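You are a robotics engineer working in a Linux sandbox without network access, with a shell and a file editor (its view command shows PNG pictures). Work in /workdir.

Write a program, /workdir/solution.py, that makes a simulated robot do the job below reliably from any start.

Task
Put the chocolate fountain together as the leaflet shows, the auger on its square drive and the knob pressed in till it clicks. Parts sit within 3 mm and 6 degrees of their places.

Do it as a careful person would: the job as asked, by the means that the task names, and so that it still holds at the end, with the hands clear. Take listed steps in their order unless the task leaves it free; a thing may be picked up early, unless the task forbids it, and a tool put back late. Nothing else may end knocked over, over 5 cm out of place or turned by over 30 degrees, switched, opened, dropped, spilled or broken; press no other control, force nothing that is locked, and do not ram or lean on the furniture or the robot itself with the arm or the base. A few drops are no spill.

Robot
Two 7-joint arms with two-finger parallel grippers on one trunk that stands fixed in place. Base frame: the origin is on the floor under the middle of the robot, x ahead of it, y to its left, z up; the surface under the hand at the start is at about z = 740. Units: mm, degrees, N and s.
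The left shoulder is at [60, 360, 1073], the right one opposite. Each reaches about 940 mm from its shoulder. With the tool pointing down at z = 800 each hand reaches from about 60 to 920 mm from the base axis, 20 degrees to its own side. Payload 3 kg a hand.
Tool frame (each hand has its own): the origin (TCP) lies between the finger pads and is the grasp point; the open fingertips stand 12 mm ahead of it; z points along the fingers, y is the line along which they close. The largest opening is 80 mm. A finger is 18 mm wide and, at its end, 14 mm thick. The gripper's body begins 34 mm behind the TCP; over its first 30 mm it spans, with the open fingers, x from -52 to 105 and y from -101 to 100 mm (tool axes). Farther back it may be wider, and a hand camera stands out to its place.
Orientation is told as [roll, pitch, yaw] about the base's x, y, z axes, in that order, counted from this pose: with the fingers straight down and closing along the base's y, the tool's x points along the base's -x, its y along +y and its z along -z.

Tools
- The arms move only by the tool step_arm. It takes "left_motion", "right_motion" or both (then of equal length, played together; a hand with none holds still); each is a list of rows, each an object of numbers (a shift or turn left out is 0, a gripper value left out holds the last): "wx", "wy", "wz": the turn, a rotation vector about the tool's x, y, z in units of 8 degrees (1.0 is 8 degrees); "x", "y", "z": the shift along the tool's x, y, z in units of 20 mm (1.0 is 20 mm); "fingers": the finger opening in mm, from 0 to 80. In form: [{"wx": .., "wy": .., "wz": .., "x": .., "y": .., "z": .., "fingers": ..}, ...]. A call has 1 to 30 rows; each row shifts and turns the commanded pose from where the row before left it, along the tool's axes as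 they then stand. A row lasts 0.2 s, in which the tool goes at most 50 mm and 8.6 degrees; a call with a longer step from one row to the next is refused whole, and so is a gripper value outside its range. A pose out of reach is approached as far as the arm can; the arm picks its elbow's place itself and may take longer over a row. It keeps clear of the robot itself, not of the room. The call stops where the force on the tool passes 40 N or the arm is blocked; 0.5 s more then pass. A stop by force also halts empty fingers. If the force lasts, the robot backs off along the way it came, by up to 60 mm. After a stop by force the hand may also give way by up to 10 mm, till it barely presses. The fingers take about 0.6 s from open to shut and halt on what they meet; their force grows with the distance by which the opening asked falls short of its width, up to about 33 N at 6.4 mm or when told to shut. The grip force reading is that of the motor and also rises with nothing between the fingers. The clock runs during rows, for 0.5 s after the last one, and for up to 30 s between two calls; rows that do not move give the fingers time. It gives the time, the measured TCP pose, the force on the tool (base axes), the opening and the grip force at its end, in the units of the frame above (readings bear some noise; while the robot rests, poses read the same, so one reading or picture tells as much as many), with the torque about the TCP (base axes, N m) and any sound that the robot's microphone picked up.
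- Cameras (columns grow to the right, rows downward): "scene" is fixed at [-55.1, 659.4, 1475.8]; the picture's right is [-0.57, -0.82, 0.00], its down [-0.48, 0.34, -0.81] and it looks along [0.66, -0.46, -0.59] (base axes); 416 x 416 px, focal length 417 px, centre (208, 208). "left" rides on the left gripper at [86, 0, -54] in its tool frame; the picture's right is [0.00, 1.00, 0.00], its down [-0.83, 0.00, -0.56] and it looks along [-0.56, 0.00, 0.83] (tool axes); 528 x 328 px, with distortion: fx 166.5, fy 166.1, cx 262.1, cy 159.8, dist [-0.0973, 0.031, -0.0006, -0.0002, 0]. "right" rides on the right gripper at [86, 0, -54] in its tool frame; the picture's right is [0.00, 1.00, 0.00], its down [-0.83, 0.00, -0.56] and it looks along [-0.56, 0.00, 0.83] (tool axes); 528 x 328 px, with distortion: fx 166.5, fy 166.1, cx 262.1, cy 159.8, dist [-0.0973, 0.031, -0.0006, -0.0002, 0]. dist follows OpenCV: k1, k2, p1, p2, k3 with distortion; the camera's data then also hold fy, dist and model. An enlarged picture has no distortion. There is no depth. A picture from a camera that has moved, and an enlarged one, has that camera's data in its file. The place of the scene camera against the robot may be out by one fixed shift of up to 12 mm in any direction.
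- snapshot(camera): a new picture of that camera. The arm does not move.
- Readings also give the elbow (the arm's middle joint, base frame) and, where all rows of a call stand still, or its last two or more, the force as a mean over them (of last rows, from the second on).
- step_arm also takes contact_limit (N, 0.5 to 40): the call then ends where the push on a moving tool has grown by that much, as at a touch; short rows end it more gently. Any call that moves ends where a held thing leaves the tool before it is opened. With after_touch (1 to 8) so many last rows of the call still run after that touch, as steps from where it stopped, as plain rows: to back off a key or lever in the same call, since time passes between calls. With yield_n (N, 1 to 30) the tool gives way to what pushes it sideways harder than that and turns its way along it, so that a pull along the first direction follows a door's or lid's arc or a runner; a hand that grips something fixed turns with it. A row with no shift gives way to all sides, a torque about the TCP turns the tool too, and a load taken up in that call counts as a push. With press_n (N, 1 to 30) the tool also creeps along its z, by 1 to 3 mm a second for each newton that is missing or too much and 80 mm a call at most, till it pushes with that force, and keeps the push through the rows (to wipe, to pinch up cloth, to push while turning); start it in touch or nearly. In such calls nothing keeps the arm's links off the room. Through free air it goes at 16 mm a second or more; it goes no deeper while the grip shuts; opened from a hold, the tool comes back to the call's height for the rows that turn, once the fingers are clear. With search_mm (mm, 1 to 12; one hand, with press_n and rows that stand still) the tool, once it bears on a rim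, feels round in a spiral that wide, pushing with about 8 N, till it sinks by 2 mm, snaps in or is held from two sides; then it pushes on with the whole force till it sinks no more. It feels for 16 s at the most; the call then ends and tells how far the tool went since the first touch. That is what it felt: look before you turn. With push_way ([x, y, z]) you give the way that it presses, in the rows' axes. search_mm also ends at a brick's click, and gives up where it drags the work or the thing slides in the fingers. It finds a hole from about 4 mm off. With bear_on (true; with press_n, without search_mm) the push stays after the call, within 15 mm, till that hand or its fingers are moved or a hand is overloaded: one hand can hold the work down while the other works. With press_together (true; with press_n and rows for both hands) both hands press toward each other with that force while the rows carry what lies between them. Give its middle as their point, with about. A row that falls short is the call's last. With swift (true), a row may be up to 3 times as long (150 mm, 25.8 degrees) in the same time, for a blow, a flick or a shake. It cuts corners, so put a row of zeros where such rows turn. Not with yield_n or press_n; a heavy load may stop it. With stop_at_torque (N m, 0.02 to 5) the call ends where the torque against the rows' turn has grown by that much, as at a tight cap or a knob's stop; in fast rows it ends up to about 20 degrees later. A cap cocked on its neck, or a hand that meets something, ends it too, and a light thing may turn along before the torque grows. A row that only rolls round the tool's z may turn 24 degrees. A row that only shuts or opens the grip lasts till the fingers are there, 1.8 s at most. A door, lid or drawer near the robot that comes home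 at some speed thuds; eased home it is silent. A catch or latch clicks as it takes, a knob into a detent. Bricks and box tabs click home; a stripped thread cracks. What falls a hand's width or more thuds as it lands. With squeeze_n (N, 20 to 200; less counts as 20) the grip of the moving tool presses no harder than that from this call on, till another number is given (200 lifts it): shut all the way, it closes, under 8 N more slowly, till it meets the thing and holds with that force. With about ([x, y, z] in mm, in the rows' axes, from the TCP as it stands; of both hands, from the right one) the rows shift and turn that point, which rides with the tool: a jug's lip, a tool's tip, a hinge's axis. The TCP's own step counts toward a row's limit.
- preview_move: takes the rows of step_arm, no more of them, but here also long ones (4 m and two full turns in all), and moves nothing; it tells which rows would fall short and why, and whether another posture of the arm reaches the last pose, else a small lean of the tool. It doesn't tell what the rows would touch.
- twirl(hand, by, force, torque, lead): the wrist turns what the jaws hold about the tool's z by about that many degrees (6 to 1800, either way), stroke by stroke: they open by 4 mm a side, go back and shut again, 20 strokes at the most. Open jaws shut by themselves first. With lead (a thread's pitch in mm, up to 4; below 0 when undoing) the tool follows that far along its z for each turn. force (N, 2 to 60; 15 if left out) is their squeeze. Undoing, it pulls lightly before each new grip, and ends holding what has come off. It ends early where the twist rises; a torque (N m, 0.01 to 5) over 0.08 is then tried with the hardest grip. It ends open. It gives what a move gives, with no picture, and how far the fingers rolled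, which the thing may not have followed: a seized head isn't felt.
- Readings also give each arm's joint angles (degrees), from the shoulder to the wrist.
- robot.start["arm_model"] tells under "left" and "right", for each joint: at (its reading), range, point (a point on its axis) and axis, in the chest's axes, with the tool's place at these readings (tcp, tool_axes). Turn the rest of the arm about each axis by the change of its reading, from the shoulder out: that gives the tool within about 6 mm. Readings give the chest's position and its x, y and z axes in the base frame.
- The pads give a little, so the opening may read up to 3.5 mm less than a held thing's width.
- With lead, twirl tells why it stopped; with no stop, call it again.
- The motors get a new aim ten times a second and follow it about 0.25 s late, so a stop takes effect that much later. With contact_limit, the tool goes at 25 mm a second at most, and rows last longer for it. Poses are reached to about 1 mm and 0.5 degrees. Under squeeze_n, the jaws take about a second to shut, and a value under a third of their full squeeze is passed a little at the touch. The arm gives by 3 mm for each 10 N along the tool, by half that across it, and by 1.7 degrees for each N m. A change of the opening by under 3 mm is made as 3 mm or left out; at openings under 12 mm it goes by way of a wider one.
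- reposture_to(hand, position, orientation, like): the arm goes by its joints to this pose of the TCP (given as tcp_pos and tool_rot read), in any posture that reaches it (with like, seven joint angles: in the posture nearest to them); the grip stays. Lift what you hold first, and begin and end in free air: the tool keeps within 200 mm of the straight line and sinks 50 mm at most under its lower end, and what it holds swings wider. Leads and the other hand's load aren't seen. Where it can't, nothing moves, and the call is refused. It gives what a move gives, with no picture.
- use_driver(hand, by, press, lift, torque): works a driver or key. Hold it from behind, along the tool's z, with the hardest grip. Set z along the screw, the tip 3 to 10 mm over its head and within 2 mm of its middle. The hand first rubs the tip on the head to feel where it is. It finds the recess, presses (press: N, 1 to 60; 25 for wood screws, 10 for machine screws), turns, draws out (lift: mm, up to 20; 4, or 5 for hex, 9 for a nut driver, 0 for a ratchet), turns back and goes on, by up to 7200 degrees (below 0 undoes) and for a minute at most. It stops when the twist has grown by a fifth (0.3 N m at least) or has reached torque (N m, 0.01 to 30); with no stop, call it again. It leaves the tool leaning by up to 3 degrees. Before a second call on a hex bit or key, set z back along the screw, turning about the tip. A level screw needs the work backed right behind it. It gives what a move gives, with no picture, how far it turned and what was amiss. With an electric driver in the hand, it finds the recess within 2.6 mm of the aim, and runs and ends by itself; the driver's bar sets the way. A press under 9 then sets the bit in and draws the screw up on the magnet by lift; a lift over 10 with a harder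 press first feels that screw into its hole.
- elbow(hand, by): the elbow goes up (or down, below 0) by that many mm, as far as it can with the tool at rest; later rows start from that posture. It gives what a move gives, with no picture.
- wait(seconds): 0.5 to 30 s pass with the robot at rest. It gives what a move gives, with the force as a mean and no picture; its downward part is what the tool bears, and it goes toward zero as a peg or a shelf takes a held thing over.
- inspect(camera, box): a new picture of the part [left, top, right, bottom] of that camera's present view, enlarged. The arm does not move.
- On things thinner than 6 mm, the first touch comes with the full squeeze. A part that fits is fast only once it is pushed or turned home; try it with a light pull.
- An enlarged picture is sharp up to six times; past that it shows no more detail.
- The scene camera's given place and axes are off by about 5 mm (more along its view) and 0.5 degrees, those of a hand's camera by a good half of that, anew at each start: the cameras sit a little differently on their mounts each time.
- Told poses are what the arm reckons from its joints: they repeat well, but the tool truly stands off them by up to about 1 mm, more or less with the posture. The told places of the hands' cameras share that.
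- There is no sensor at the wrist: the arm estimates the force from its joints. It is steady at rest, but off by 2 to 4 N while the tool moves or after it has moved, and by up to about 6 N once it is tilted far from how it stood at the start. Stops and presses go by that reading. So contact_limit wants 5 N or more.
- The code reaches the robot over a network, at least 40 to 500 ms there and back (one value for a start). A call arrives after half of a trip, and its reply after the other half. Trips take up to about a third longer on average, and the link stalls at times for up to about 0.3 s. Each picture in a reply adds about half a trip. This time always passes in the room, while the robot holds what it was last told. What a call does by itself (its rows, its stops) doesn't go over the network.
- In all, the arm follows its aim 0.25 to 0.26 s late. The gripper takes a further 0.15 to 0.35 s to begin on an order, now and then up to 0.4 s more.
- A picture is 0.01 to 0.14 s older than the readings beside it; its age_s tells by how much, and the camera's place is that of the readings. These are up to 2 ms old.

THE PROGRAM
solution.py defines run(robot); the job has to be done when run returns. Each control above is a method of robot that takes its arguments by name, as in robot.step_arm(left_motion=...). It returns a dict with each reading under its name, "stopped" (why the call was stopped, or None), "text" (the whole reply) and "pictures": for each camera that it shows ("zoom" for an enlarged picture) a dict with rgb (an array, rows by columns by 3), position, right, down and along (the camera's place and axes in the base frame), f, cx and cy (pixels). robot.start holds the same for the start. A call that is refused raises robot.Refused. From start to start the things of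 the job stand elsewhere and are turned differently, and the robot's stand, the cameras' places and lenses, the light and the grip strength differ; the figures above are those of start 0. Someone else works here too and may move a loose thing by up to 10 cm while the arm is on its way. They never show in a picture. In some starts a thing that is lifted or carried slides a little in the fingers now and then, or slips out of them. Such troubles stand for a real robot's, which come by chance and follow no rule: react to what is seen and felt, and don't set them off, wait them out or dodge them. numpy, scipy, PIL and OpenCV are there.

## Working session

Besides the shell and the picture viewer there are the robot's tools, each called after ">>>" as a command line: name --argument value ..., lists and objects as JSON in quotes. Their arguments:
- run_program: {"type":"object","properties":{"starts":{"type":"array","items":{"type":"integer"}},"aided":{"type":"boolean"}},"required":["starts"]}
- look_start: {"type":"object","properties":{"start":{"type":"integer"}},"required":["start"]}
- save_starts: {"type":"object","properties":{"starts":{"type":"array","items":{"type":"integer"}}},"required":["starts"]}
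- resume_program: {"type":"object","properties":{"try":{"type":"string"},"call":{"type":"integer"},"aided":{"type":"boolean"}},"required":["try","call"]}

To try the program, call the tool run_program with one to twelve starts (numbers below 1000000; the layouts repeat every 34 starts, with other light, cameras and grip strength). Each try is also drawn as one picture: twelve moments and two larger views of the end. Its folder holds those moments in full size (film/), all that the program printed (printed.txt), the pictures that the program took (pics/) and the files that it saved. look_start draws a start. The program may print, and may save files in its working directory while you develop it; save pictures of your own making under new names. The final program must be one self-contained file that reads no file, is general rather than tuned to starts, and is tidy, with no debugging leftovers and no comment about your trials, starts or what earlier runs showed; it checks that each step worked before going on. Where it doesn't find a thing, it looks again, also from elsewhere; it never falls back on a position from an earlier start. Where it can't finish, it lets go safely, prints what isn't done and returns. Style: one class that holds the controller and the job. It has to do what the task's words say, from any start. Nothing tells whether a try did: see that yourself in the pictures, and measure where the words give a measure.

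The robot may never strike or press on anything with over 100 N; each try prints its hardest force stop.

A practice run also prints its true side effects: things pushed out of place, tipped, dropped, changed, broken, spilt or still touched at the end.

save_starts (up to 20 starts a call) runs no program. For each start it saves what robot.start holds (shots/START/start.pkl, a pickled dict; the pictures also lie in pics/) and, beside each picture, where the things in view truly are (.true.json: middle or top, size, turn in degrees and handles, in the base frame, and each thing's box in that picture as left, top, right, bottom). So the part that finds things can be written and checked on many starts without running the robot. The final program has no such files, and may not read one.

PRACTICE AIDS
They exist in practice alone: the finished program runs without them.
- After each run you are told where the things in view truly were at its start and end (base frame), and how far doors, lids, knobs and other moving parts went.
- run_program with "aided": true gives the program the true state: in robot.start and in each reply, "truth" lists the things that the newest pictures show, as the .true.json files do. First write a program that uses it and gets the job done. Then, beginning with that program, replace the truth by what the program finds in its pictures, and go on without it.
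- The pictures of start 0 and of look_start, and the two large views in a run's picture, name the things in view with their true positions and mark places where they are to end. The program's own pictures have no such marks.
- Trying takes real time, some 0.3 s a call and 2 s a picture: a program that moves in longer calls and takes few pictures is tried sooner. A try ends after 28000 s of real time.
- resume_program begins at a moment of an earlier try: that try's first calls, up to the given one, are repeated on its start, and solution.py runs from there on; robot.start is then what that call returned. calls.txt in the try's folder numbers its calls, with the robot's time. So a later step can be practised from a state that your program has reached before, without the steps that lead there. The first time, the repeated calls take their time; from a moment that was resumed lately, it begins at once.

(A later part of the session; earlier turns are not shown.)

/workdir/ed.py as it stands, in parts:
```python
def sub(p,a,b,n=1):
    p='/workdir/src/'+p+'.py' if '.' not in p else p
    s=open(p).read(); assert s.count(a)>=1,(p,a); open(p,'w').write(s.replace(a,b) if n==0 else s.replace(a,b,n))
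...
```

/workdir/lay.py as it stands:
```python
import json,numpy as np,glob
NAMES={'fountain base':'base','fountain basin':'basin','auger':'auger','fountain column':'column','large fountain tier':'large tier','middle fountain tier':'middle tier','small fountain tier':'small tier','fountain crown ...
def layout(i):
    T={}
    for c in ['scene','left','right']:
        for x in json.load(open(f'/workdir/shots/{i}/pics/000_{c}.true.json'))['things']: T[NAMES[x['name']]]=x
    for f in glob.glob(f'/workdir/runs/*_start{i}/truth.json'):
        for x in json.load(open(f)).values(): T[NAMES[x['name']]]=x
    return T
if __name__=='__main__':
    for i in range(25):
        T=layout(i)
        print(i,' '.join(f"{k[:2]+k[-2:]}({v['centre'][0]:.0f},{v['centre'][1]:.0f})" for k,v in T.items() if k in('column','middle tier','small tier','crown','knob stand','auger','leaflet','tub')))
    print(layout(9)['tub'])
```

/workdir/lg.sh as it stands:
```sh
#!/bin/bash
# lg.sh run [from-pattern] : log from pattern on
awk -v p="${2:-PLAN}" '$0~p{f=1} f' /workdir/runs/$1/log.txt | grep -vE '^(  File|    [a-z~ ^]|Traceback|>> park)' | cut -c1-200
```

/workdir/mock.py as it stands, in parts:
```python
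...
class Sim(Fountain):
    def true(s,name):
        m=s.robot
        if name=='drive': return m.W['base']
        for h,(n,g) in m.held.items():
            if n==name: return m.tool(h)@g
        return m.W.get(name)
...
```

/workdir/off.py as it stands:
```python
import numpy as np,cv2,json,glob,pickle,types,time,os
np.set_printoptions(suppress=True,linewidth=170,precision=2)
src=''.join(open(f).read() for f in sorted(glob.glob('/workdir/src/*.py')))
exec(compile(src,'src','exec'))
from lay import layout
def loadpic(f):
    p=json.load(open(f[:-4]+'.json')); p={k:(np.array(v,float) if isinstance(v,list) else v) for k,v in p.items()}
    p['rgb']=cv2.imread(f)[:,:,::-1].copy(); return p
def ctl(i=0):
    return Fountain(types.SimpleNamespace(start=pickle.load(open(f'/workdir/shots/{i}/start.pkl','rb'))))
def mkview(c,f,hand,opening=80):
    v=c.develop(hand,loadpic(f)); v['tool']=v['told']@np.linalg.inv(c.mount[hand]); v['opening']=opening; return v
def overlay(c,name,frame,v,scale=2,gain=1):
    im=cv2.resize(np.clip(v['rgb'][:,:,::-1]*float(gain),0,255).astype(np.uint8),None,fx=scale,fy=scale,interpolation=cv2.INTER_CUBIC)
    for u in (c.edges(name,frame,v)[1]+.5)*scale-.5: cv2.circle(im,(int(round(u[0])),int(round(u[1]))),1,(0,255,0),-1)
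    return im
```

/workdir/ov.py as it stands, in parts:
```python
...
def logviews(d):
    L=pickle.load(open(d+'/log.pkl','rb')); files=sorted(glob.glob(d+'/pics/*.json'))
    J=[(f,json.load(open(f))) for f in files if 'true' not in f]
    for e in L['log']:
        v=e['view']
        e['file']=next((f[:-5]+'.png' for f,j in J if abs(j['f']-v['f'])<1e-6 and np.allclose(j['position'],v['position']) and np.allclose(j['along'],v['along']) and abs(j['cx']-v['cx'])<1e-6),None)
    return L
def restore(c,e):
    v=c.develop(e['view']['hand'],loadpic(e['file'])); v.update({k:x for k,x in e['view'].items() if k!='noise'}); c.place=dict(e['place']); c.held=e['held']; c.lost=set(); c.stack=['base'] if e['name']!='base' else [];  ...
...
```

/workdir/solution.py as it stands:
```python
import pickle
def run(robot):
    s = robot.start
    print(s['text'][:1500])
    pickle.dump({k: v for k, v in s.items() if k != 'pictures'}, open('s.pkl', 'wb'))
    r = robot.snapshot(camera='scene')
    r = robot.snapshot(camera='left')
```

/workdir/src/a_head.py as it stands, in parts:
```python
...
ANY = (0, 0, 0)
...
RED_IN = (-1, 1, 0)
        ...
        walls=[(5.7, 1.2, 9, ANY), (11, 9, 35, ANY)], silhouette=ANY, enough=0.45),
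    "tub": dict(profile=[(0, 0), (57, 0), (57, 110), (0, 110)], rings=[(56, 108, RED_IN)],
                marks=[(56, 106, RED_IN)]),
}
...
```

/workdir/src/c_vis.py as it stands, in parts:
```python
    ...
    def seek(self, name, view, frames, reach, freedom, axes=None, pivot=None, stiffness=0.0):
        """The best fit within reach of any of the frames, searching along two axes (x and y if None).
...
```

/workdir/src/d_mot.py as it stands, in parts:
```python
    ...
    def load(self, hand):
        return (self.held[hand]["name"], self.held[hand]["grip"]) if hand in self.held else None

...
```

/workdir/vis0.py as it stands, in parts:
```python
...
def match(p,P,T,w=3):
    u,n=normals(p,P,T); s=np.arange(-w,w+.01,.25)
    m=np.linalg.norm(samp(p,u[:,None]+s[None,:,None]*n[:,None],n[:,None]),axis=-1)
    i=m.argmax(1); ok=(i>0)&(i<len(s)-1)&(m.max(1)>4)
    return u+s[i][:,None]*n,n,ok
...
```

```bash
cd /workdir && ./lg.sh 023_start56 'EMU' | grep -vE 'seek (large|middle|small|crown|knob)' | head -120 | cut -c1-165
```

```text
EMU basin near d121 up92
   #66 t86 l n10 [561.1   0.7 865. ] [  0.  10. -19.] F [ 0.7 -0.5 -1.5] w 72.0  STOP emulated: the heldthe tool
   #67 t87 l n3 [560.9   0.3 865. ] [ -0.1  10.  -19. ] F [ 1.  -0.7 -1.7] w 69.0  
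   #68 t88 l n4 [561.2   0.6 910.4] [ -0.1   9.9 -19. ] F [-0.1  1.1 -1. ] w 69.0  
   #69 t90 l n3 [561.2   0.5 910.3] [ -0.1   9.9 -19. ] F [-0.3  1.  -1.2] w 80.0  
!! put the basin slipped out of the fingers
>> fit basin
   #70 t91 l n6 [ 560.9    0.1 1020.2] [ -0.1   9.9 -19. ] F [ 1.5 -0.5 -2.2] w 80.0  
  #72 seek basin l q0.90 [530.2  97.4 739.3] lean 0.3 yaw -0.0 d [ 0.2  1.9 -0.7] truth d[ 1.1  0.3 -0.7] yaw -20.0 tilt 0 0.5s
>> survey
   #73 t97 l n13 [ 339.3  469.4 1079.9] [-0.1 -0.1 -0.2] F [ 0.3 -0.3 -2.9] w 80.0  
   #74 t100 r n16 [530.4  97.5 834.5] [ 0.3 10.2 60.1] F [ 0.5 -0.9 -1.5] w 80.0  
  #75 seek basin r q0.83 [529.1  96.5 740.9] lean 0.2 yaw -0.0 d [-1.1 -0.7  0.9] truth d[ 0.1 -0.4  0.9] yaw -20.0 tilt 0 0.2s
PLAN basin right [529.6  97.5 770.7   0.   10.   60. ] merit 46 gap 23 59
>> pick
   #76 t102 r n3 [530.6  97.2 834.4] [ 0.3 10.1 60.1] F [ 0.3 -1.  -1.4] w 67.0  
   #77 t104 r n4 [530.   97.5 801.3] [-0.3 10.  59.9] F [ 0.1  0.3 -0.2] w 67.0  
  #78 seek basin r q0.85 [529.2  96.8 740.9] lean 0.1 yaw -0.0 d [0.1 0.3 0.9] truth d[ 0.3 -0.1  0.9] yaw -20.0 tilt 0 0.2s
   #79 t106 r n9 [530.2  98.1 770.6] [ 0.1  9.8 60. ] F [0.9 1.1 0.5] w 67.0 {'contact_limit': 8} 
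   #80 t108 r n3 [530.1  98.1 770.6] [ 0.1  9.7 60. ] F [0.3 0.8 1.1] w 57.8  
   #81 t110 r n6 [529.8  98.4 810.4] [ 0.1  9.8 60. ] F [-0.3 -0.4 -3.4] w 57.8  
>> put right
  #82 seek basin r q0.87 [529.1  97.2 780.8] lean 0.1 yaw 0.0 d [0.1 0.1 1. ] truth d[0.2 0.2 0.8] yaw -20.0 tilt 0 0.2s
   #83 t112 r n6 [557.6 102.  868.3] [-0.1 10.  30.1] F [-0.4  0.6 -3.2] w 57.8  
  #84 seek base r q0.92 [635.5 -38.3 740. ] lean 0.0 yaw 90.0 d [-0.2 -0.9 -0. ] truth d[-0.5 -1.3  0.5] yaw 1.0 tilt 0 0.1s
   #85 t115 r n7 [635.3 -38.  868.4] [ 0.4  9.5 30. ] F [ 0.8  0.5 -4.2] w 57.8  
  #86 seek basin r q0.86 [633.9 -38.5 838.8] lean 0.5 yaw -30.1 d [-0.3  0.1  0. ] truth d[-0.1 -0.6  0.8] yaw -50.0 tilt 0 0.2s
   #87 t116 r n3 [637.9 -37.6 852. ] [-0.1  9.5 29.9] F [ 0.6  0.1 -1.7] w 57.8  
   #88 t117 r n2 [636.9 -37.9 852.7] [-0.1  9.5 29.9] F [ 0.4  0.2 -1.4] w 57.8  
   #89 t121 r n15 [636.8 -37.4 820.2] [-0.1  9.5 29.9] F [-0.4  1.1 -0.7] w 57.7 {'contact_limit': 7} STOP stopped in row 14 : the force on the tool changed by as mu
LOW basin slide 0 height 0.6 True
   #90 t122 r n3 [636.9 -37.4 820.3] [-0.1  9.5 29.9] F [-0.2  0.8 -0.5] w 69.7  
   #91 t123 r n4 [636.4 -37.2 865.3] [-0.1  9.5 29.9] F [ 1.2  0.1 -1.1] w 69.7  
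   #92 t125 r n3 [636.4 -37.2 865.4] [-0.1  9.5 29.9] F [ 1.1  0.  -1.1] w 79.7  
>> check right basin
  #93 seek basin r q0.88 [635.  -38.1 791. ] lean 0.3 yaw -30.1 d [-0.5  0.2  1. ] truth d[-1.  -0.2  1. ] yaw -50.0 tilt 0 0.2s
>> fit auger
   #94 t130 r n14 [ 339.3 -468.4 1081.1] [-0.3  0.3  0.1] F [ 0.8  0.1 -0.9] w 79.7  
   #95 t134 l n15 [795.9  74.2 952.8] [ -0.1 -12.  -15.1] F [-0.4  0.4 -1.9] w 80.0  
  #96 seek auger stand l q0.80 [794.8  72.  739.5] lean 0.0 yaw 78.0 d [-2.5 -2.4 -0.5] truth d[  0.8  -0.  -10.5] yaw -102.0 tilt 0 0.4s
PLAN auger left [793.6  72.3 887.6   0.  -12.  -14.7] merit 47 gap 44 20
>> pick
   #97 t136 l n3 [796.1  75.2 952.6] [ -0.1 -12.1 -15. ] F [-0.5  0.4 -1.8] w 38.5  
   #98 t138 l n4 [793.5  72.  917.7] [ -0.1 -12.  -14.6] F [-0.9 -0.3 -1. ] w 38.5  
  #99 seek auger l q0.75 [794.1  71.7 762.2] lean 0.0 yaw -102.0 d [-0.7 -0.2  0.2] truth d[ 0.1 -0.3  0.2] yaw -102.0 tilt 0 0.3s
   #100 t140 l n9 [793.7  72.9 887.5] [ -0.1 -12.  -14.5] F [ 0.5 -0.9 -0.4] w 38.5 {'contact_limit': 8} 
   #101 t142 l n3 [793.7  72.9 887.5] [ -0.1 -12.  -14.5] F [ 0.2 -1.  -0.4] w 20.4  
   #102 t144 l n6 [793.8  72.  927.2] [ -0.1 -12.  -14.5] F [-0.8 -1.  -3.4] w 18.8  
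>> put left
  #103 seek auger l q0.49 [792.4  72.3 801.6] lean 1.1 yaw -102.0 d [-2.5  0.7 -0.1] truth d[-0.1 -0.1 15.6] yaw -99.0 tilt 0 0.3s
   #104 t146 l n5 [ 793.8   71.8 1025.5] [  0.2 -12.  -14.1] F [-1.1 -1.  -3.8] w 18.8  
   #105 t148 l n8 [634.1 -37.6 964.3] [  0.  -13.1  -2.9] F [ 0.2 -0.7 -2.3] w 18.8  
  #106 seek basin l q0.93 [635.8 -38.1 790.2] lean 0.0 yaw -30.1 d [0.3 0.2 0.2] truth d[-0.2 -0.1  0.2] yaw -50.0 tilt 0 0.2s
  #107 seek drive l q0.24 [635.3 -37.3 740.2] lean 0.0 yaw 0.9 d [-0.5  0.9 -0. ]  0.2s
!! put can't make out the drive
>> fit auger
>> put left
  #108 seek auger l q0.59 [637.1 -37.9 839.6] lean 2.7 yaw -90.4 d [ 2.  -0.4  0.9] truth d[-2.4  0.4 16.5] yaw -87.0 tilt 1 0.2s
   #109 t153 l n15 [635.5 -40.9 989.5] [  0.1 -10.3 -92. ] F [-0.5  0.  -2.7] w 18.8  
  #110 seek basin l q0.90 [636.  -37.9 789.9] lean 0.0 yaw -30.1 d [ 0.3  0.2 -0.3] truth d[ 0.   0.1 -0.1] yaw -50.0 tilt 0 0.3s
  #111 seek drive l q0.80 [635.9 -37.  739.9] lean 0.0 yaw 89.5 d [-0.1  0.9 -0. ]  0.2s
   #112 t155 l n2 [635.6 -40.3 963.3] [  0.2 -10.3 -93. ] F [ 0.2 -0.4 -1.4] w 18.8  
  #113 seek auger l q0.65 [636.3 -36.  838.7] lean 0.9 yaw 179.5 d [0.2 1.3 0.1] truth d[ 0.   1.9 16.7] yaw -178.0 tilt 2 0.2s
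   #114 t156 l n3 [636.  -38.9 947.6] [ -0.2 -11.6 -92.9] F [-1.   0.  -0.4] w 18.8  
   #115 t158 l n13 [636.4 -38.9 935.5] [ -0.2 -11.7 -92.9] F [-0.2  0.3  0.3] w 18.8 {'contact_limit': 7} STOP stopped in row 7 (the force on the tool changed by as 
   #116 t176 l n2 [636.8 -39.9 934.9] [  0.  -11.6 -93.2] F [-0.2 -0.4  5.7] w 19.1 {'press_n': 8, 'search_mm': 4, 'push_way': [0.20278729535651246, 0.00341812548971
   #117 t177 l n9 [636.4 -40.2 934.9] [  0.1 -11.5 -93.2] F [-0.4 -0.7 -1.3] w 19.1 {'contact_limit': 7} STOP stopped in row 3 (the force on the tool changed by as m
LOW auger slide 0 height 16.3 False
   #118 t178 l n2 [635.8 -39.4 947.3] [  0.1 -11.5 -93.2] F [ 0.  -0.2 -3.2] w 19.1  
   #119 t179 l n3 [635.2 -39.  947.7] [  -0.3  -11.1 -104.6] F [ 0.4  2.3 -2.1] w 19.0  
   #120 t180 l n2 [635.5 -39.4 947.6] [  -0.5  -11.1 -104.5] F [-0.9  2.3 -1.3] w 19.0  
   #121 t181 l n2 [635.6 -39.3 947.6] [  -0.5  -11.1 -104.5] F [-1.   2.  -1.4] w 19.0  
   #122 t182 l n2 [636.  -39.9 947.6] [  -0.6  -11.1 -104.5] F [-1.7  2.1 -1.4] w 19.0  
   #123 t183 l n13 [636.3 -40.3 947.6] [  -0.5  -11.2 -104.5] F [-1.4  0.9 -0.7] w 19.0 {'contact_limit': 7} STOP stopped in row 3 (the force on the tool changed by 
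   #124 t186 l n2 [637.6 -39.8 935. ] [  -0.7  -11.2 -103.1] F [-0.5 -0.3  0.2] w 19.0 {'press_n': 8, 'search_mm': 4, 'push_way': [0.19423435121997196, 0.00856033998
   #125 t188 l n9 [637.7 -39.9 935. ] [  -0.8  -11.2 -103.1] F [-0.1  0.1 -0.6] w 19.0 {'contact_limit': 7} STOP stopped in row 3 (the force on the tool changed by a
LOW auger slide 0 height 16.4 False
   #126 t189 l n2 [637.5 -40.  947.8] [  -0.7  -11.2 -103.1] F [-0.1 -0.8 -3.6] w 19.0  
   #127 t190 l n5 [636.2 -38.5 947.3] [  0.  -11.2 -81.1] F [ 0.4  1.  -1.8] w 19.0  
   #128 t191 l n2 [636.5 -39.  947.3] [ -0.1 -11.1 -81.3] F [-0.2  2.2 -1.5] w 19.0  
   #129 t192 l n2 [635.9 -39.9 947.5] [ -0.1 -11.1 -81.3] F [-0.6  2.1 -4.6] w 19.0  
   #130 t193 l n2 [636.6 -39.9 947.5] [ -0.3 -11.2 -81.1] F [-1.   0.1 -5.2] w 19.0  
   #131 t194 l n2 [636.7 -39.8 947.6] [ -0.3 -11.2 -81.1] F [-1.4  0.  -5.2] w 19.0  
   #132 t195 l n13 [637.2 -40.  948.1] [ -0.1 -11.2 -81. ] F [-0.6  0.1 -1.5] w 19.0 {'contact_limit': 7} STOP stopped in row 3 (the force on the tool changed by as 
   #133 t213 l n2 [638.1 -39.  933.9] [  0.  -11.4 -81. ] F [-1.8 -0.5  6.3] w 19.3 {'press_n': 8, 'search_mm': 4, 'push_way': [0.19423435121997196, 0.00171208885830
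   #134 t215 l n9 [637.5 -39.3 933.9] [  0.2 -11.5 -81.1] F [-0.7 -1.3 -0.6] w 19.3 {'contact_limit': 7} STOP stopped in row 3 (the force on the tool changed by as m
LOW auger slide 0 height 15.3 False
   #135 t216 l n2 [638.2 -38.3 947.4] [  0.  -11.1 -81.1] F [ 0.4 -1.6 -2.3] w 19.3  
   #136 t218 l n7 [634.6 -39.1 947.3] [   0.   -11.2 -117.9] F [ 1.6  0.8 -0.6] w 19.2  
   #137 t219 l n13 [635.  -39.1 947.3] [   0.   -11.2 -118. ] F [ 1.3 -0.1 -0.7] w 19.2 {'contact_limit': 7} STOP stopped in row 3 (the force on the tool changed by 
   #138 t226 l n2 [636.1 -38.  940.3] [  -0.2  -11.1 -119.8] F [-1.7 -1.6  0.4] w 19.2 {'press_n': 8, 'search_mm': 4, 'push_way': [0.19423435121997198, -1.3877787807
   #139 t227 l n11 [636.1 -38.  938.4] [  -0.2  -11.1 -119.7] F [-0.8 -0.8 -1.4] w 19.2 {'contact_limit': 7} STOP stopped in row 3 (the force on the tool changed by 
LOW auger slide 0 height 19.8 False
   #140 t228 l n2 [636.1 -38.  948.7] [  -0.2  -11.2 -119.8] F [-0.3 -0.9 -3. ] w 19.2  
   #141 t230 l n9 [636.7 -39.  947.6] [  0.1 -11.  -67.9] F [-1.2 -0.3 -1.5] w 19.2  
   #142 t231 l n2 [637.  -39.5 947.6] [  0.  -10.9 -67.9] F [-1.4  1.2  1. ] w 19.2  
   #143 t232 l n13 [637.5 -39.7 947.4] [  0.1 -11.  -67.6] F [ 0.4 -0.8 -2.7] w 19.2 {'contact_limit': 7} STOP stopped in row 3 (the force on the tool changed by as 
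   #144 t237 l n2 [637.  -39.1 932.9] [ -0.2 -10.  -67.5] F [-0.1  0.7 -0.6] w 19.2 {'press_n': 8, 'search_mm': 4, 'push_way': [0.19080899537654483, -0.0017132617680
   #145 t238 l n9 [637.  -39.3 932.9] [ -0.2 -10.1 -67.6] F [ 0.  -0.2 -2.3] w 19.2 {'contact_limit': 7} STOP stopped in row 3 (the force on the tool changed by as m
LOW auger slide 0 height 14.3 False
   #146 t239 l n2 [636.9 -39.2 947.1] [ -0.2 -10.2 -68. ] F [ 1.6 -1.3 -2.3] w 19.2  
   #147 t240 l n3 [636.8 -39.4 969.2] [ -0.2 -10.1 -68. ] F [-0.1 -0.1 -2.6] w 19.2  
!! put the auger doesn't go down to its seat
>> fit auger
>> put left
  #148 seek auger l q0.62 [635.8 -36.5 844.8] lean 1.2 yaw 179.5 d [ 1.1 -1.4  0.2] truth d[ 0.4  0.  14.7] yaw -173.0 tilt 0 0.2s
   #149 t245 l n15 [635.9 -37.1 989.1] [  -0.1  -11.3 -158. ] F [ 1.3  0.7 -0.8] w 19.2  
  #150 seek basin l q0.84 [636.  -38.1 789.2] lean 0.0 yaw -30.1 d [ 0.1 -1.2 -0.8] truth d[ 0.  -0.1 -0.8] yaw -50.0 tilt 0 0.3s
  #151 seek drive l q0.91 [636.  -37.5 739.2] lean 0.0 yaw 3.0 d [-0.   0.6  0. ]  0.2s
   #152 t246 l n2 [635.7 -37.4 962.2] [  -0.2  -11.3 -154.4] F [ 0.7 -0.6  0.3] w 19.2  
  #153 seek auger l q0.71 [636.7 -37.  837.8] lean 0.2 yaw 93.1 d [0.6 0.3 0. ] truth d[ 1.   0.  14.8] yaw 101.0 tilt 1 0.3s
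   #154 t248 l n3 [635.2 -38.5 955.4] [   0.1  -11.1 -154.4] F [ 0.2  0.9 16.5] w 19.2  
   #155 t249 l n2 [635.3 -39.4 952.3] [   0.3  -10.9 -154.5] F [-0.5 -0.1 27. ] w 19.4  
   #156 t250 l n2 [633.9 -37.8 947.1] [  -0.1  -10.9 -154.8] F [-0.2 -0.1 27.3] w 19.4  
   #157 t251 l n14 [634.8 -37.9 945.3] [   0.   -10.9 -154.7] F [ 0.  -0.2 -1.3] w 19.7 {'contact_limit': 7} STOP stopped in row 3 (the force on the tool changed by 
   #158 t268 l n2 [634.9 -39.  944.3] [  -0.2  -10.4 -155.7] F [0.3 3.3 5.6] w 19.6 {'press_n': 8, 'search_mm': 4, 'push_way': [0.1890954429898913, -0.0, 0.981958712
   #159 t269 l n13 [635.6 -39.  944.3] [  -0.1  -10.8 -154.8] F [ 1.5  1.1 -0.4] w 19.6 {'contact_limit': 7} STOP stopped in row 3 (the force on the tool changed by 
LOW auger slide 0 height 26.7 False
   #160 t270 l n2 [634.4 -39.6 946.2] [  -0.1  -10.9 -154.8] F [ 1.2  1.1 -1.8] w 19.6  
   #161 t272 l n3 [634.6 -37.4 947.3] [   0.   -10.9 -166.1] F [ 0.1  0.1 -2.7] w 19.6  
```

```bash
cd /workdir && cp /tmp/sol_023.py solution.py && head -40 runs/023_start57/log.txt | cut -c1-170; ls runs/023_start57/pics | head -30; cat t_sweep.py | head -40
```

```text
>> survey
   #1 t2 r n6 [ 640.  -139.  1049.9] [-0.1 12.1  0. ] F [0.2 0.5 0.1] w 80.1  
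  #2 seek leaflet r q0.25 [ 859.8 -194.1  740.7] lean 0.0 yaw 0.9 d [ 14.8 -54.2   0.7]  0.1s
  #3 seek base r q1.00 [604.  -90.3 734.2] lean 0.0 yaw 0.0 d [ 0.   1.6 -5.8] truth d[ 3.  -0.3 -5.3] yaw -8.0 tilt 0 0.1s
  #4 seek basin r q0.26 [938.4  78.5 740.2] lean 0.0 yaw 0.0 d [ 8.4 -1.6  0.2] truth d[ 398.4 -112.5    0.2] yaw 119.0 tilt 0 0.1s
  #5 seek basin r q0.21 [ 547.2 -293.7  742.9] lean 0.0 yaw -0.0 d [ 5.2 -5.8  2.9] truth d[   7.2 -484.7    2.9] yaw 119.0 tilt 0 0.2s
  #6 seek knob stand r q0.50 [711.6 158.1 736.4] lean 0.0 yaw 87.6 d [ 5.6 14.  -3.6] truth d[ -47.4 -138.9   -3.6] yaw -85.0 tilt 0 0.3s
  #7 seek crown r q0.92 [824.5 145.  734.1] lean 0.0 yaw 0.0 d [ 2.5  4.9 -5.9] truth d[ 3.5  1.  -5.4] yaw -116.0 tilt 0 0.1s
  #8 seek large tier r q0.85 [ 565.1 -286.4  734.6] lean 0.0 yaw 0.0 d [-0.9 -0.5 -5.4] truth d[ 3.1 -0.4 -5.4] yaw 76.0 tilt 0 0.2s
  #8 seek large tier r q0.84 [ 565.1 -286.5  734.3] lean 0.0 yaw 0.0 d [ 0.  -0.1 -0.3] truth d[ 3.1 -0.5 -5.7] yaw 76.0 tilt 0 0.1s
  #8 seek middle tier r q0.46 [ 565.1 -289.8  726.7] lean 0.0 yaw 0.0 d [-0.  -3.4 -7.9] truth d[-317.9  -73.8  -13.3] yaw -156.0 tilt 0 0.2s
  #8 seek small tier r q0.33 [ 560.6 -281.8  734. ] lean 0.0 yaw 0.0 d [-4.5  4.6 -0.7] truth d[ 65.6 171.2  -6. ] yaw 27.0 tilt 0 0.2s
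  #9 seek middle tier r q0.90 [ 884.5 -214.8  736.9] lean 0.0 yaw 0.0 d [ 2.5 -0.9 -3.1] truth d[ 1.5  1.2 -3.1] yaw -156.0 tilt 0 0.2s
  #9 seek large tier r q0.34 [ 887.1 -218.4  734.9] lean 0.0 yaw 0.0 d [ 2.6 -3.6 -2. ] truth d[325.1  67.6  -5.1] yaw 76.0 tilt 0 0.1s
  #9 seek middle tier r q0.89 [ 884.7 -214.9  736.6] lean 0.0 yaw 0.0 d [ 0.2 -0.1 -0.3] truth d[ 1.7  1.1 -3.4] yaw -156.0 tilt 0 0.2s
  #9 seek small tier r q0.32 [ 887.9 -215.3  733.2] lean 0.0 yaw 0.0 d [ 3.4 -0.5 -3.7] truth d[392.9 237.7  -6.8] yaw 27.0 tilt 0 0.1s
  #10 seek small tier r q0.00 [ 867.1 -322.9  741.4] lean 0.0 yaw 0.0 d [-10.9  -9.    1.4] truth d[372.1 130.1   1.4] yaw 27.0 tilt 0 0.1s
  #11 seek small tier r q0.14 [1077.3   28.7  736.9] lean 0.0 yaw 0.0 d [ 5.3 -3.4 -3.1] truth d[582.3 481.7  -3.1] yaw 27.0 tilt 0 0.2s
  #12 seek column r q0.14 [ 760.8 -185.7  734.3] lean 0.0 yaw -0.0 d [ 2.8  0.2 -5.7] truth d[-37.2 255.3  -5.7] yaw -38.0 tilt 0 0.3s
  #13 seek column r q0.16 [717.8  26.8 743.4] lean 0.0 yaw -0.0 d [-2.2 -1.3  3.4] truth d[-80.2 467.8   3.4] yaw -38.0 tilt 0 0.3s
  #14 seek knob r q0.50 [1091.2   43.7  751.7] lean 90.0 yaw -164.1 d [14.7 -2.4  0.7] truth d[ 347.  -204.     0.7] yaw -179.0 tilt 90 0.7s
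   #15 t16 l n4 [ 639.9  140.3 1049.5] [-0.2 12.  -0.3] F [-1.  -0.3  0.7] w 80.1  
  #16 seek leaflet l q0.80 [911.1 213.8 737.3] lean 0.0 yaw -0.3 d [66.1 72.8 -2.7] truth d[ -92.9   -6.2 -135.7] yaw -90.0 tilt 0 0.1s
  #17 seek basin l q0.85 [537.1 189.3 740.5] lean 0.0 yaw 0.0 d [1.1 2.3 0.5] truth d[-2.9 -1.7  0.5] yaw 119.0 tilt 0 0.2s
  #18 seek auger stand l q0.39 [749.2 285.4 737.6] lean 0.0 yaw 4.9 d [-6.8 -9.6 -2.4] truth d[ 29.2 118.4 -12.4] yaw -93.0 tilt 0 0.4s
  #19 seek small tier l q0.18 [755.5 247.4 737.5] lean 0.0 yaw -0.0 d [ 3.5  0.4 -2.5] truth d[260.5 700.4  -2.5] yaw 27.0 tilt 0 0.2s
  #20 seek small tier l q0.18 [768.6 139.3 744.5] lean 0.0 yaw -0.0 d [-1.4 -5.7  4.5] truth d[273.6 592.3   4.5] yaw 27.0 tilt 0 0.2s
  #21 seek column l q0.09 [754.5 -78.2 741.3] lean 0.0 yaw 0.0 d [-3.5  0.8  1.3] truth d[-43.5 362.8   1.3] yaw -38.0 tilt 0 0.3s
  #22 seek column l q0.14 [773.6 201.8 738.4] lean 0.0 yaw 0.0 d [-4.4 -1.2 -1.6] truth d[-24.4 642.8  -1.6] yaw -38.0 tilt 0 0.3s
   #23 t24 l n7 [ 638.6  399.9 1050.8] [-0.2 11.9  0.1] F [ 0.  -0.4  1.1] w 80.1  
  #24 seek leaflet l q1.00 [901.7 217.3 746.5] lean 0.0 yaw -0.1 d [  56.7 -182.     6.5] truth d[-102.3   -2.7 -126.5] yaw -90.0 tilt 0 0.2s
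  #25 seek auger stand l q0.36 [742.9 304.7 743.4] lean 0.0 yaw 4.6 d [-13.1   9.4   3.4] truth d[ 22.9 137.7  -6.6] yaw -93.0 tilt 0 0.4s
  #26 seek small tier l q0.30 [909.6 245.3 741.1] lean 0.0 yaw -0.0 d [ 1.6 -2.   1.1] truth d[414.6 698.3   1.1] yaw 27.0 tilt 0 0.2s
  #27 seek small tier l q0.15 [745.9 270.6 735.1] lean 0.0 yaw 0.0 d [-6.1 15.3 -4.9] truth d[250.9 723.6  -4.9] yaw 27.0 tilt 0 0.2s
  #28 seek column l q0.13 [719.3 237.7 735.1] lean 0.0 yaw -0.0 d [ 3.3 -3.6 -4.9] truth d[-78.7 678.7  -4.9] yaw -38.0 tilt 0 0.3s
  #29 seek column l q0.14 [772.4 301.8 739.6] lean 0.0 yaw -0.0 d [-3.6 -3.5 -0.4] truth d[-25.6 742.8  -0.4] yaw -38.0 tilt 0 0.3s
   #30 t32 r n7 [ 640.4 -400.8 1049.6] [ 0.2 12.   0. ] F [-0.5  0.7 -1.1] w 80.1  
  #31 seek leaflet r q0.00 [ 869.  -349.5  740. ] lean 0.0 yaw 0.0 d [24.  51.1  0. ] truth d[-135.  -569.5 -133. ] yaw -90.0 tilt 0 0.1s
  #32 seek small tier r q0.92 [ 497.9 -454.2  733.9] lean 0.0 yaw -0.0 d [-2.1 -1.6 -6.1] truth d[ 2.9 -1.2 -6.1] yaw 27.0 tilt 0 0.1s
  #32 seek large tier r q0.32 [ 492.2 -458.8  728.8] lean 0.0 yaw -0.0 d [-5.7 -4.6 -5.1] truth d[ -69.8 -172.8  -11.2] yaw 76.0 tilt 0 0.1s
000_left.json
000_left.png
000_right.json
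000_right.png
000_scene.json
000_scene.png
002_right.json
002_right.png
003_zoom.json
003_zoom.png
004_zoom.json
004_zoom.png
005_zoom.json
005_zoom.png
006_zoom.json
006_zoom.png
008_zoom.json
008_zoom.png
009_zoom.json
009_zoom.png
010_zoom.json
010_zoom.png
011_zoom.json
011_zoom.png
012_zoom.json
012_zoom.png
014_zoom.json
014_zoom.png
015_zoom.json
015_zoom.png
from off import *
import sys
res={}
for i in range(1,13):
    c=ctl(i); T=layout(i)
    V=[mkview(c,f,f.split('_')[-1][:-4]) for f in sorted(glob.glob(f'runs/009_start{i}/pics/00[1-9]*.png'))]
    t=time.time()
    for n in SHAPES:
        if 'marks' not in SHAPES[n] or n not in T: continue
        ce=np.array(T[n]['centre'][:2]); out=[]
        for v in V:
            if abs(v['frame'][1,3]-ce[1])>280: continue
            pk=[(s,p) for s,p in c.sweep(n,v) if abs(p[1]-v['frame'][1,3])<300 and 380<p[0]<1050]
            r=[(k,s,np.linalg.norm(p[:2]-ce)) for k,(s,p) in enumerate(pk) if np.linalg.norm(p[:2]-ce)<15]
            wrong=[s for s,p in pk if np.linalg.norm(p[:2]-ce)>=15]+[0]
            out.append(f"{r[0][1]*100:.0f}/{wrong[0]*100:.0f}#{r[0][0]}e{r[0][2]:.0f}" if r else '--')
        res.setdefault(n,[]).append(' '.join(out))
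for n,r in res.items(): print(n,'|'.join(r))
print(time.time()-t)
```

```bash
cd /workdir && cat > qs.py <<'EOF'
import re,glob,sys,numpy as np,collections
T=collections.defaultdict(list); F=collections.defaultdict(list)
for f in sorted(glob.glob('runs/0*/log.txt')):
    if int(f[5:8])<int(sys.argv[1]): continue
    for l in open(f):
        m=re.match(r'\s+#(\d+) seek ([a-z ]+) [lr] q([\d.]+) \[([^\]]*)\] lean ([\d.]+).*truth d\[([^\]]*)\]',l)
        if not m: continue
        d=np.array(m[6].split(),float); n=m[2]+(' lying' if float(m[5])>45 and m[2]!='knob' else '')
        if 'stand' in n: d[2]=0
        (T if np.linalg.norm(d)<9 else F)[n].append((float(m[3]),f[5:-8]+'#'+m[1],round(float(np.linalg.norm(d)))))
for n in sorted(set(T)|set(F)):
    t=np.array([x[0] for x in T[n]]) if T[n] else np.zeros(1)
    print(n,len(t),'true pct1,5,20,50',np.percentile(t,[1,5,20,50]).round(2),'false',len(F[n]),[f'{q}:{w}:{e}' for q,w,e in sorted(F[n])[::-1][:5]])
EOF
python3 qs.py 19
```

```text
auger 127 true pct1,5,20,50 [0.57 0.64 0.72 0.76] false 29 ['0.71:023_start56#153:15', '0.65:023_start56#113:17', '0.62:023_start56#148:15', '0.59:023_start56#108:17', '0.49:023_start56#103:16']
auger lying 15 true pct1,5,20,50 [0.58 0.64 0.69 0.75] false 56 ['0.7:022_start53#102:24', '0.68:023_start57#222:443', '0.62:022_start53#111:21', '0.59:022_start53#148:21', '0.57:022_start53#140:24']
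auger stand 113 true pct1,5,20,50 [0.65 0.72 0.77 0.87] false 20 ['0.55:023_start57#137:134', '0.54:023_start57#204:133', '0.51:023_start57#101:127', '0.41:023_start57#80:128', '0.41:023_start57#43:121']
base 538 true pct1,5,20,50 [0.8  0.85 0.9  0.98] false 10 ['0.08:023_start55#41:40', '0.08:023_start55#39:51', '0.0:023_start55#45:35', '0.0:023_start55#43:37', '0.0:023_start55#37:45']
basin 387 true pct1,5,20,50 [0.42 0.59 0.85 0.89] false 160 ['0.94:022_start21#14:10', '0.55:022_start21#250:9', '0.54:022_start21#225:9', '0.54:022_start21#178:9', '0.54:022_start21#112:9']
column 325 true pct1,5,20,50 [0.66 0.71 0.76 0.83] false 45 ['0.72:020_start46#108:15', '0.71:020_start46#112:14', '0.66:020_start46#126:15', '0.65:020_start46#122:10', '0.21:022_start48#141:168']
column lying 14 true pct1,5,20,50 [0.68 0.68 0.72 0.8 ] false 0 []
crown 238 true pct1,5,20,50 [0.3  0.33 0.86 0.91] false 145 ['0.52:020_start47#7:526', '0.52:020_start35#6:479', '0.51:020_start37#7:404', '0.49:020_start39#7:14', '0.48:022_start52#6:441']
knob 251 true pct1,5,20,50 [0.52 0.6  0.7  0.83] false 193 ['0.98:023_start68#14:309', '0.98:020_start34#12:307', '0.97:022_start50#15:11', '0.97:020_start37#23:11', '0.94:020_start41#15:10']
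knob stand 74 true pct1,5,20,50 [0.89 0.93 0.97 1.  ] false 2 ['0.5:023_start57#6:147', '0.5:023_start57#122:144']
large tier 313 true pct1,5,20,50 [0.18 0.22 0.33 0.81] false 272 ['0.47:021_start17#8:293', '0.46:021_start45#9:246', '0.46:020_start44#9:271', '0.43:022_start19#19:448', '0.41:023_start69#9:477']
leaflet 1 true pct1,5,20,50 [0. 0. 0. 0.] false 194 ['1.0:023_start57#84:161', '1.0:023_start57#74:162', '1.0:023_start57#37:162', '1.0:023_start57#24:163', '1.0:023_start56#25:161']
middle tier 229 true pct1,5,20,50 [0.67 0.73 0.78 0.84] false 293 ['0.92:020_start44#29:9', '0.9:020_start41#211:210', '0.89:020_start41#374:210', '0.85:020_start41#284:210', '0.84:020_start41#491:210']
small tier 244 true pct1,5,20,50 [0.63 0.67 0.73 0.82] false 322 ['0.65:020_start41#61:203', '0.52:021_start45#9:306', '0.5:020_start42#12:471', '0.49:021_start17#8:196', '0.49:020_start41#47:133']
tub 5 true pct1,5,20,50 [0. 0. 0. 0.] false 12 ['0.5:023_start57#106:18', '0.45:021_start17#30:12', '0.45:020_start45#25:10', '0.42:023_start57#92:11', '0.42:022_start50#26:14']
```

```bash
cd /workdir && python3 - <<'EOF'
import pickle,glob,numpy as np
for f in sorted(glob.glob('runs/02[0-3]*/log.pkl')):
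    D=pickle.load(open(f,'rb')); P=D['state']['place']; T=D['truth']
    L=[(round(x['q'],2),x['F'][:3,3].round().tolist()) for x in D['log'] if x['name']=='tub']
    print(f[5:-8], 'tub' in P and P['tub'][:2,3].round(), T.get('tub',{}).get('centre'),T.get('tub',{}).get('size'), sorted(L)[::-1][:2])
EOF
grep -h "tub" shots/*/pics/*.true.json | head -2 | cut -c1-300; python3 - <<'EOF'
import glob,json
for d in sorted(glob.glob('/workdir/shots/*'),key=lambda s:int(s.split('/')[-1])):
    T={}
    for f in glob.glob(d+'/pics/*.true.json'):
        J=json.load(open(f)); J=J if isinstance(J,list) else J.get('things',J)
        for t in J: T[t['name']]=t
    print(d.split('/')[-1],[(k,v.get('centre',v.get('middle'))) for k,v in T.items() if not any(w in k for w in ('fountain','auger','knob','leaflet'))])
EOF
```

```text
020_start34 False [975.0, -550.0, 795.0] [114.0, 111.0, 110.0] []
020_start35 False [975.0, -700.0, 795.0] [114.0, 111.0, 110.0] []
020_start36 False [975.0, -600.0, 795.0] [114.0, 111.0, 110.0] []
020_start37 False [975.0, -650.0, 795.0] [114.0, 111.0, 110.0] []
020_start39 False [975.0, -600.0, 795.0] [114.0, 111.0, 110.0] []
020_start41 False [975.0, -550.0, 795.0] [114.0, 111.0, 110.0] [(np.float64(0.42), [965.0, -541.0, 737.0]), (np.float64(0.38), [962.0, -548.0, 739.0])]
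020_start42 False [975.0, -600.0, 795.0] [114.0, 111.0, 110.0] []
020_start43 False [975.0, -500.0, 795.0] [114.0, 111.0, 110.0] [(0.0, [985.0, -497.0, 741.0])]
020_start44 False [975.0, -650.0, 795.0] [114.0, 111.0, 110.0] []
020_start45 False [975.0, -500.0, 795.0] [114.0, 111.0, 110.0] [(np.float64(0.45), [965.0, -498.0, 737.0]), (0.0, [976.0, -499.0, 740.0])]
020_start46 False [975.0, -400.0, 795.0] [114.0, 111.0, 110.0] [(0.0, [972.0, -408.0, 741.0])]
020_start47 False [1025.0, -650.0, 795.0] [114.0, 111.0, 110.0] []
021_start13 False [1025.0, -650.0, 795.0] [114.0, 111.0, 110.0] []
021_start14 False [975.0, -600.0, 795.0] [114.0, 111.0, 110.0] []
021_start15 False [975.0, -650.0, 795.0] [114.0, 111.0, 110.0] []
021_start17 False [975.0, -500.0, 795.0] [114.0, 111.0, 110.0] [(np.float64(0.45), [965.0, -494.0, 737.0])]
021_start41 False [975.0, -550.0, 795.0] [114.0, 111.0, 110.0] []
021_start45 False [975.0, -500.0, 795.0] [114.0, 111.0, 110.0] [(0.0, [977.0, -501.0, 740.0])]
022_start18 False [975.0, -600.0, 795.0] [114.0, 111.0, 110.0] []
022_start19 False [975.0, -600.0, 795.0] [114.0, 111.0, 110.0] []
022_start20 False [975.0, -650.0, 795.0] [114.0, 111.0, 110.0] []
022_start21 False [975.0, -550.0, 795.0] [114.0, 111.0, 110.0] [(0.0, [979.0, -553.0, 742.0])]
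022_start22 False [975.0, -650.0, 795.0] [114.0, 111.0, 110.0] []
022_start23 False [1025.0, -650.0, 795.0] [114.0, 111.0, 110.0] []
022_start48 False [975.0, -600.0, 795.0] [114.0, 111.0, 110.0] []
022_start49 False None None []
022_start50 False [975.0, -500.0, 795.0] [114.0, 111.0, 110.0] [(np.float64(0.42), [961.0, -502.0, 739.0])]
022_start51 False [975.0, -500.0, 795.0] [114.0, 111.0, 110.0] [(0.0, [974.0, -502.0, 740.0])]
022_start52 False [975.0, -600.0, 795.0] [114.0, 111.0, 110.0] []
022_start53 False None None []
023_start54 False [975.0, -650.0, 795.0] [114.0, 111.0, 110.0] []
023_start55 False [975.0, -550.0, 795.0] [114.0, 111.0, 110.0] [(np.float64(0.4), [964.0, -545.0, 736.0])]
023_start56 False [975.0, -650.0, 795.0] [114.0, 111.0, 110.0] []
023_start57 [1010. -642.] [1025.0, -650.0, 795.0] [114.0, 111.0, 110.0] [(np.float64(0.5), [1010.0, -642.0, 736.0]), (np.float64(0.42), [1017.0, -643.0, 737.0])]
023_start68 False [975.0, -550.0, 795.0] [114.0, 111.0, 110.0] [(np.float64(0.4), [962.0, -545.0, 736.0])]
023_start69 False [975.0, -700.0, 795.0] [114.0, 111.0, 110.0] []
0 []
1 []
2 []
3 []
4 []
5 []
6 []
7 []
8 []
9 []
10 []
11 []
12 []
13 []
14 []
15 []
16 []
17 []
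18 []
19 []
20 []
21 []
22 []
23 []
24 []
```

```bash
cd /workdir && grep -h "seek tub" runs/020_start45/log.txt runs/020_start46/log.txt runs/023_start57/log.txt runs/023_start68/log.txt runs/022_start50/log.txt| cut -c1-100; cat ov.py | head -40; cat off.py
```

```text
  #25 seek tub r q0.45 [ 965.2 -497.7  737.3] lean 0.0 yaw -0.0 d [-4.8  3.4 -2.7] truth d[-9.8  2.3
  #49 seek tub r q0.00 [ 976.2 -499.3  740. ] lean 0.0 yaw 0.0 d [-3.8  2.5  0. ] truth d[1.2 0.7 0.
  #21 seek tub r q0.00 [ 972.5 -407.7  741.1] lean 0.0 yaw 0.0 d [-17.5  -9.7   1.1] truth d[-2.5 -7
  #55 seek tub r q0.42 [1016.1 -644.7  736.6] lean 0.0 yaw -0.0 d [-3.9 -0.5 -3.4]  0.1s
  #92 seek tub r q0.42 [1017.1 -643.2  736.5] lean 0.0 yaw 0.0 d [-0.9  0.8 -3.5] truth d[-7.9  6.8 
  #106 seek tub r q0.50 [1009.9 -641.6  736.2] lean 0.0 yaw -0.0 d [-0.1 -0.4 -3.8] truth d[-15.1   
  #122 seek tub r q0.00 [1010.  -640.7  739.1] lean 0.0 yaw -0.0 d [ 0.1  0.9 -0.9] truth d[-15.    
  #29 seek tub r q0.40 [ 962.  -545.1  735.8] lean 0.0 yaw -0.0 d [-4.   3.  -4.2] truth d[-13.    4
  #26 seek tub r q0.42 [ 961.  -501.6  738.5] lean 0.0 yaw 0.0 d [-9.   4.  -1.5] truth d[-14.   -1.
# usage: ov.py rundir cols scale n1 n2 ... (call numbers) | name=xxx
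from off import *
import sys
def logviews(d):
    L=pickle.load(open(d+'/log.pkl','rb')); files=sorted(glob.glob(d+'/pics/*.json'))
    J=[(f,json.load(open(f))) for f in files if 'true' not in f]
    for e in L['log']:
        v=e['view']
        e['file']=next((f[:-5]+'.png' for f,j in J if abs(j['f']-v['f'])<1e-6 and np.allclose(j['position'],v['position']) and np.allclose(j['along'],v['along']) and abs(j['cx']-v['cx'])<1e-6),None)
    return L
def restore(c,e):
    v=c.develop(e['view']['hand'],loadpic(e['file'])); v.update({k:x for k,x in e['view'].items() if k!='noise'}); c.place=dict(e['place']); c.held=e['held']; c.lost=set(); c.stack=['base'] if e['name']!='base' else []; return v
if __name__=='__main__':
    d=sys.argv[1]; cols=int(sys.argv[2]); sc=float(sys.argv[3]); sel=sys.argv[4:]
    c=ctl(0); ims=[]
    for e in logviews(d)['log']:
        if str(e['n']) in sel or e['name'] in sel:
            v=restore(c,e); o=overlay(c,e['name'],e['F'],v,sc,max(1,90/v['rgb'].mean()))[::-1,::-1].copy()
            cv2.putText(o,f"#{e['n']} {e['name']} q{e['q']:.2f}",(3,14),0,.5,(0,255,255)); ims.append(cv2.resize(o,(int(528*sc),int(328*sc))))
    while len(ims)%cols: ims.append(ims[0]*0)
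    cv2.imwrite('/tmp/m.png',np.vstack([np.hstack(ims[i:i+cols]) for i in range(0,len(ims),cols)]))
import numpy as np,cv2,json,glob,pickle,types,time,os
np.set_printoptions(suppress=True,linewidth=170,precision=2)
src=''.join(open(f).read() for f in sorted(glob.glob('/workdir/src/*.py')))
exec(compile(src,'src','exec'))
from lay import layout
def loadpic(f):
    p=json.load(open(f[:-4]+'.json')); p={k:(np.array(v,float) if isinstance(v,list) else v) for k,v in p.items()}
    p['rgb']=cv2.imread(f)[:,:,::-1].copy(); return p
def ctl(i=0):
    return Fountain(types.SimpleNamespace(start=pickle.load(open(f'/workdir/shots/{i}/start.pkl','rb'))))
def mkview(c,f,hand,opening=80):
    v=c.develop(hand,loadpic(f)); v['tool']=v['told']@np.linalg.inv(c.mount[hand]); v['opening']=opening; return v
def overlay(c,name,frame,v,scale=2,gain=1):
    im=cv2.resize(np.clip(v['rgb'][:,:,::-1]*float(gain),0,255).astype(np.uint8),None,fx=scale,fy=scale,interpolation=cv2.INTER_CUBIC)
    for u in (c.edges(name,frame,v)[1]+.5)*scale-.5: cv2.circle(im,(int(round(u[0])),int(round(u[1]))),1,(0,255,0),-1)
    return im
```

```bash
cd /workdir && python3 ov.py runs/020_start45 2 1 tub && cp /tmp/m.png /tmp/m1.png && python3 ov.py runs/020_start46 2 1 tub && cp /tmp/m.png /tmp/m2.png && python3 ov.py runs/022_start50 2 1 tub && python3 -c "
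import cv2,numpy as np
a,b,c=[cv2.imread(f'/tmp/{n}.png') for n in ('m1','m2','m')]
cv2.imwrite('/tmp/m.png',np.vstack([a,np.hstack([b[:,:528],c[:,:528]])]))"
```

```text
(no output)
```

View /tmp/m.png

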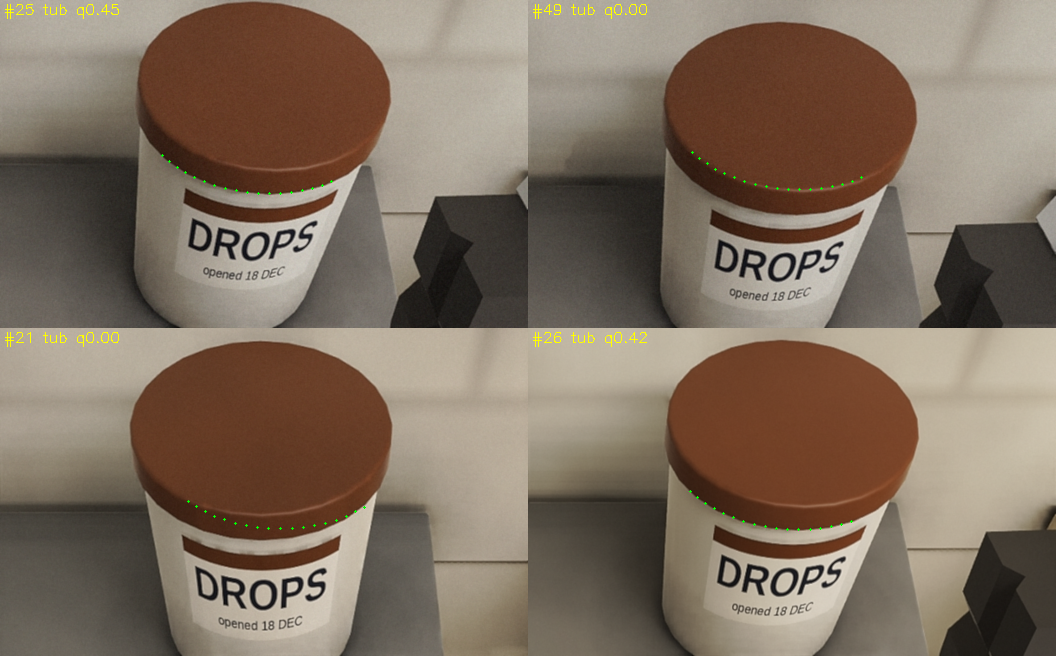

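```bash
cd /workdir && cat ed.py && python3 - <<'EOF'
from ed import *
sub('src/a_head.py','''    "tub": dict(profile=[(0, 0), (57, 0), (57, 110), (0, 110)], rings=[(56, 108, RED_IN)],
                marks=[(56, 106, RED_IN)]),''','''    "tub": dict(profile=[(0, 0), (50, 0), (53, 96), (56, 96), (56, 110), (0, 110)],
                rings=[(56, 110, ANY), (56, 96, ANY)], silhouette=RED_IN, marks=[(56, 104, RED_IN)]),''')
EOF
cat > t_tub.py <<'EOF'
from ov import *
c=ctl(0)
for d in sorted(glob.glob('runs/02[0-3]*')):
    if 'tub' not in open(d+'/log.txt').read(): continue
    L=logviews(d)
    for e in L['log']:
        if e['name']=='tub' and e['file']:
            v=restore(c,e); F,q=c.seek('tub',v,e['frames'],e['reach'],e['freedom'])
            print(d,e['n'],round(q,2),F[:3,3].round(),L['truth']['tub']['centre'])
EOF
python3 t_tub.py
```

```text
def sub(p,a,b,n=1):
    p='/workdir/src/'+p+'.py' if '.' not in p else p
    s=open(p).read(); assert s.count(a)>=1,(p,a); open(p,'w').write(s.replace(a,b) if n==0 else s.replace(a,b,n))
def between(p,a,b,new):
    p='/workdir/src/'+p+'.py' if '.' not in p else p
    s=open(p).read(); i=s.index(a); j=s.index(b,i) if b else len(s); open(p,'w').write(s[:i]+new+s[j:])
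runs/020_start41 31 0.85 [ 971. -545.  740.] [975.0, -550.0, 795.0]
runs/020_start41 57 0.96 [ 970. -550.  740.] [975.0, -550.0, 795.0]
runs/020_start43 23 0.5 [ 980. -499.  744.] [975.0, -500.0, 795.0]
runs/020_start45 25 0.91 [ 965. -498.  747.] [975.0, -500.0, 795.0]
runs/020_start45 49 0.83 [ 968. -498.  745.] [975.0, -500.0, 795.0]
runs/020_start46 21 0.48 [ 975. -399.  746.] [975.0, -400.0, 795.0]
runs/021_start17 30 0.91 [ 972. -496.  742.] [975.0, -500.0, 795.0]
runs/021_start45 26 0.88 [ 965. -498.  747.] [975.0, -500.0, 795.0]
runs/022_start21 23 0.75 [ 970. -551.  747.] [975.0, -550.0, 795.0]
runs/022_start50 26 0.9 [ 966. -503.  744.] [975.0, -500.0, 795.0]
runs/022_start51 25 0.78 [ 966. -502.  745.] [975.0, -500.0, 795.0]
runs/023_start55 32 0.94 [ 969. -547.  741.] [975.0, -550.0, 795.0]
runs/023_start57 55 0.7 [1025. -648.  739.] [1025.0, -650.0, 795.0]
runs/023_start57 92 0.5 [1023. -646.  740.] [1025.0, -650.0, 795.0]
runs/023_start57 106 0.0 [1015. -649.  738.] [1025.0, -650.0, 795.0]
runs/023_start57 122 0.0 [1000. -651.  740.] [1025.0, -650.0, 795.0]
runs/023_start68 29 0.96 [ 967. -547.  741.] [975.0, -550.0, 795.0]
```

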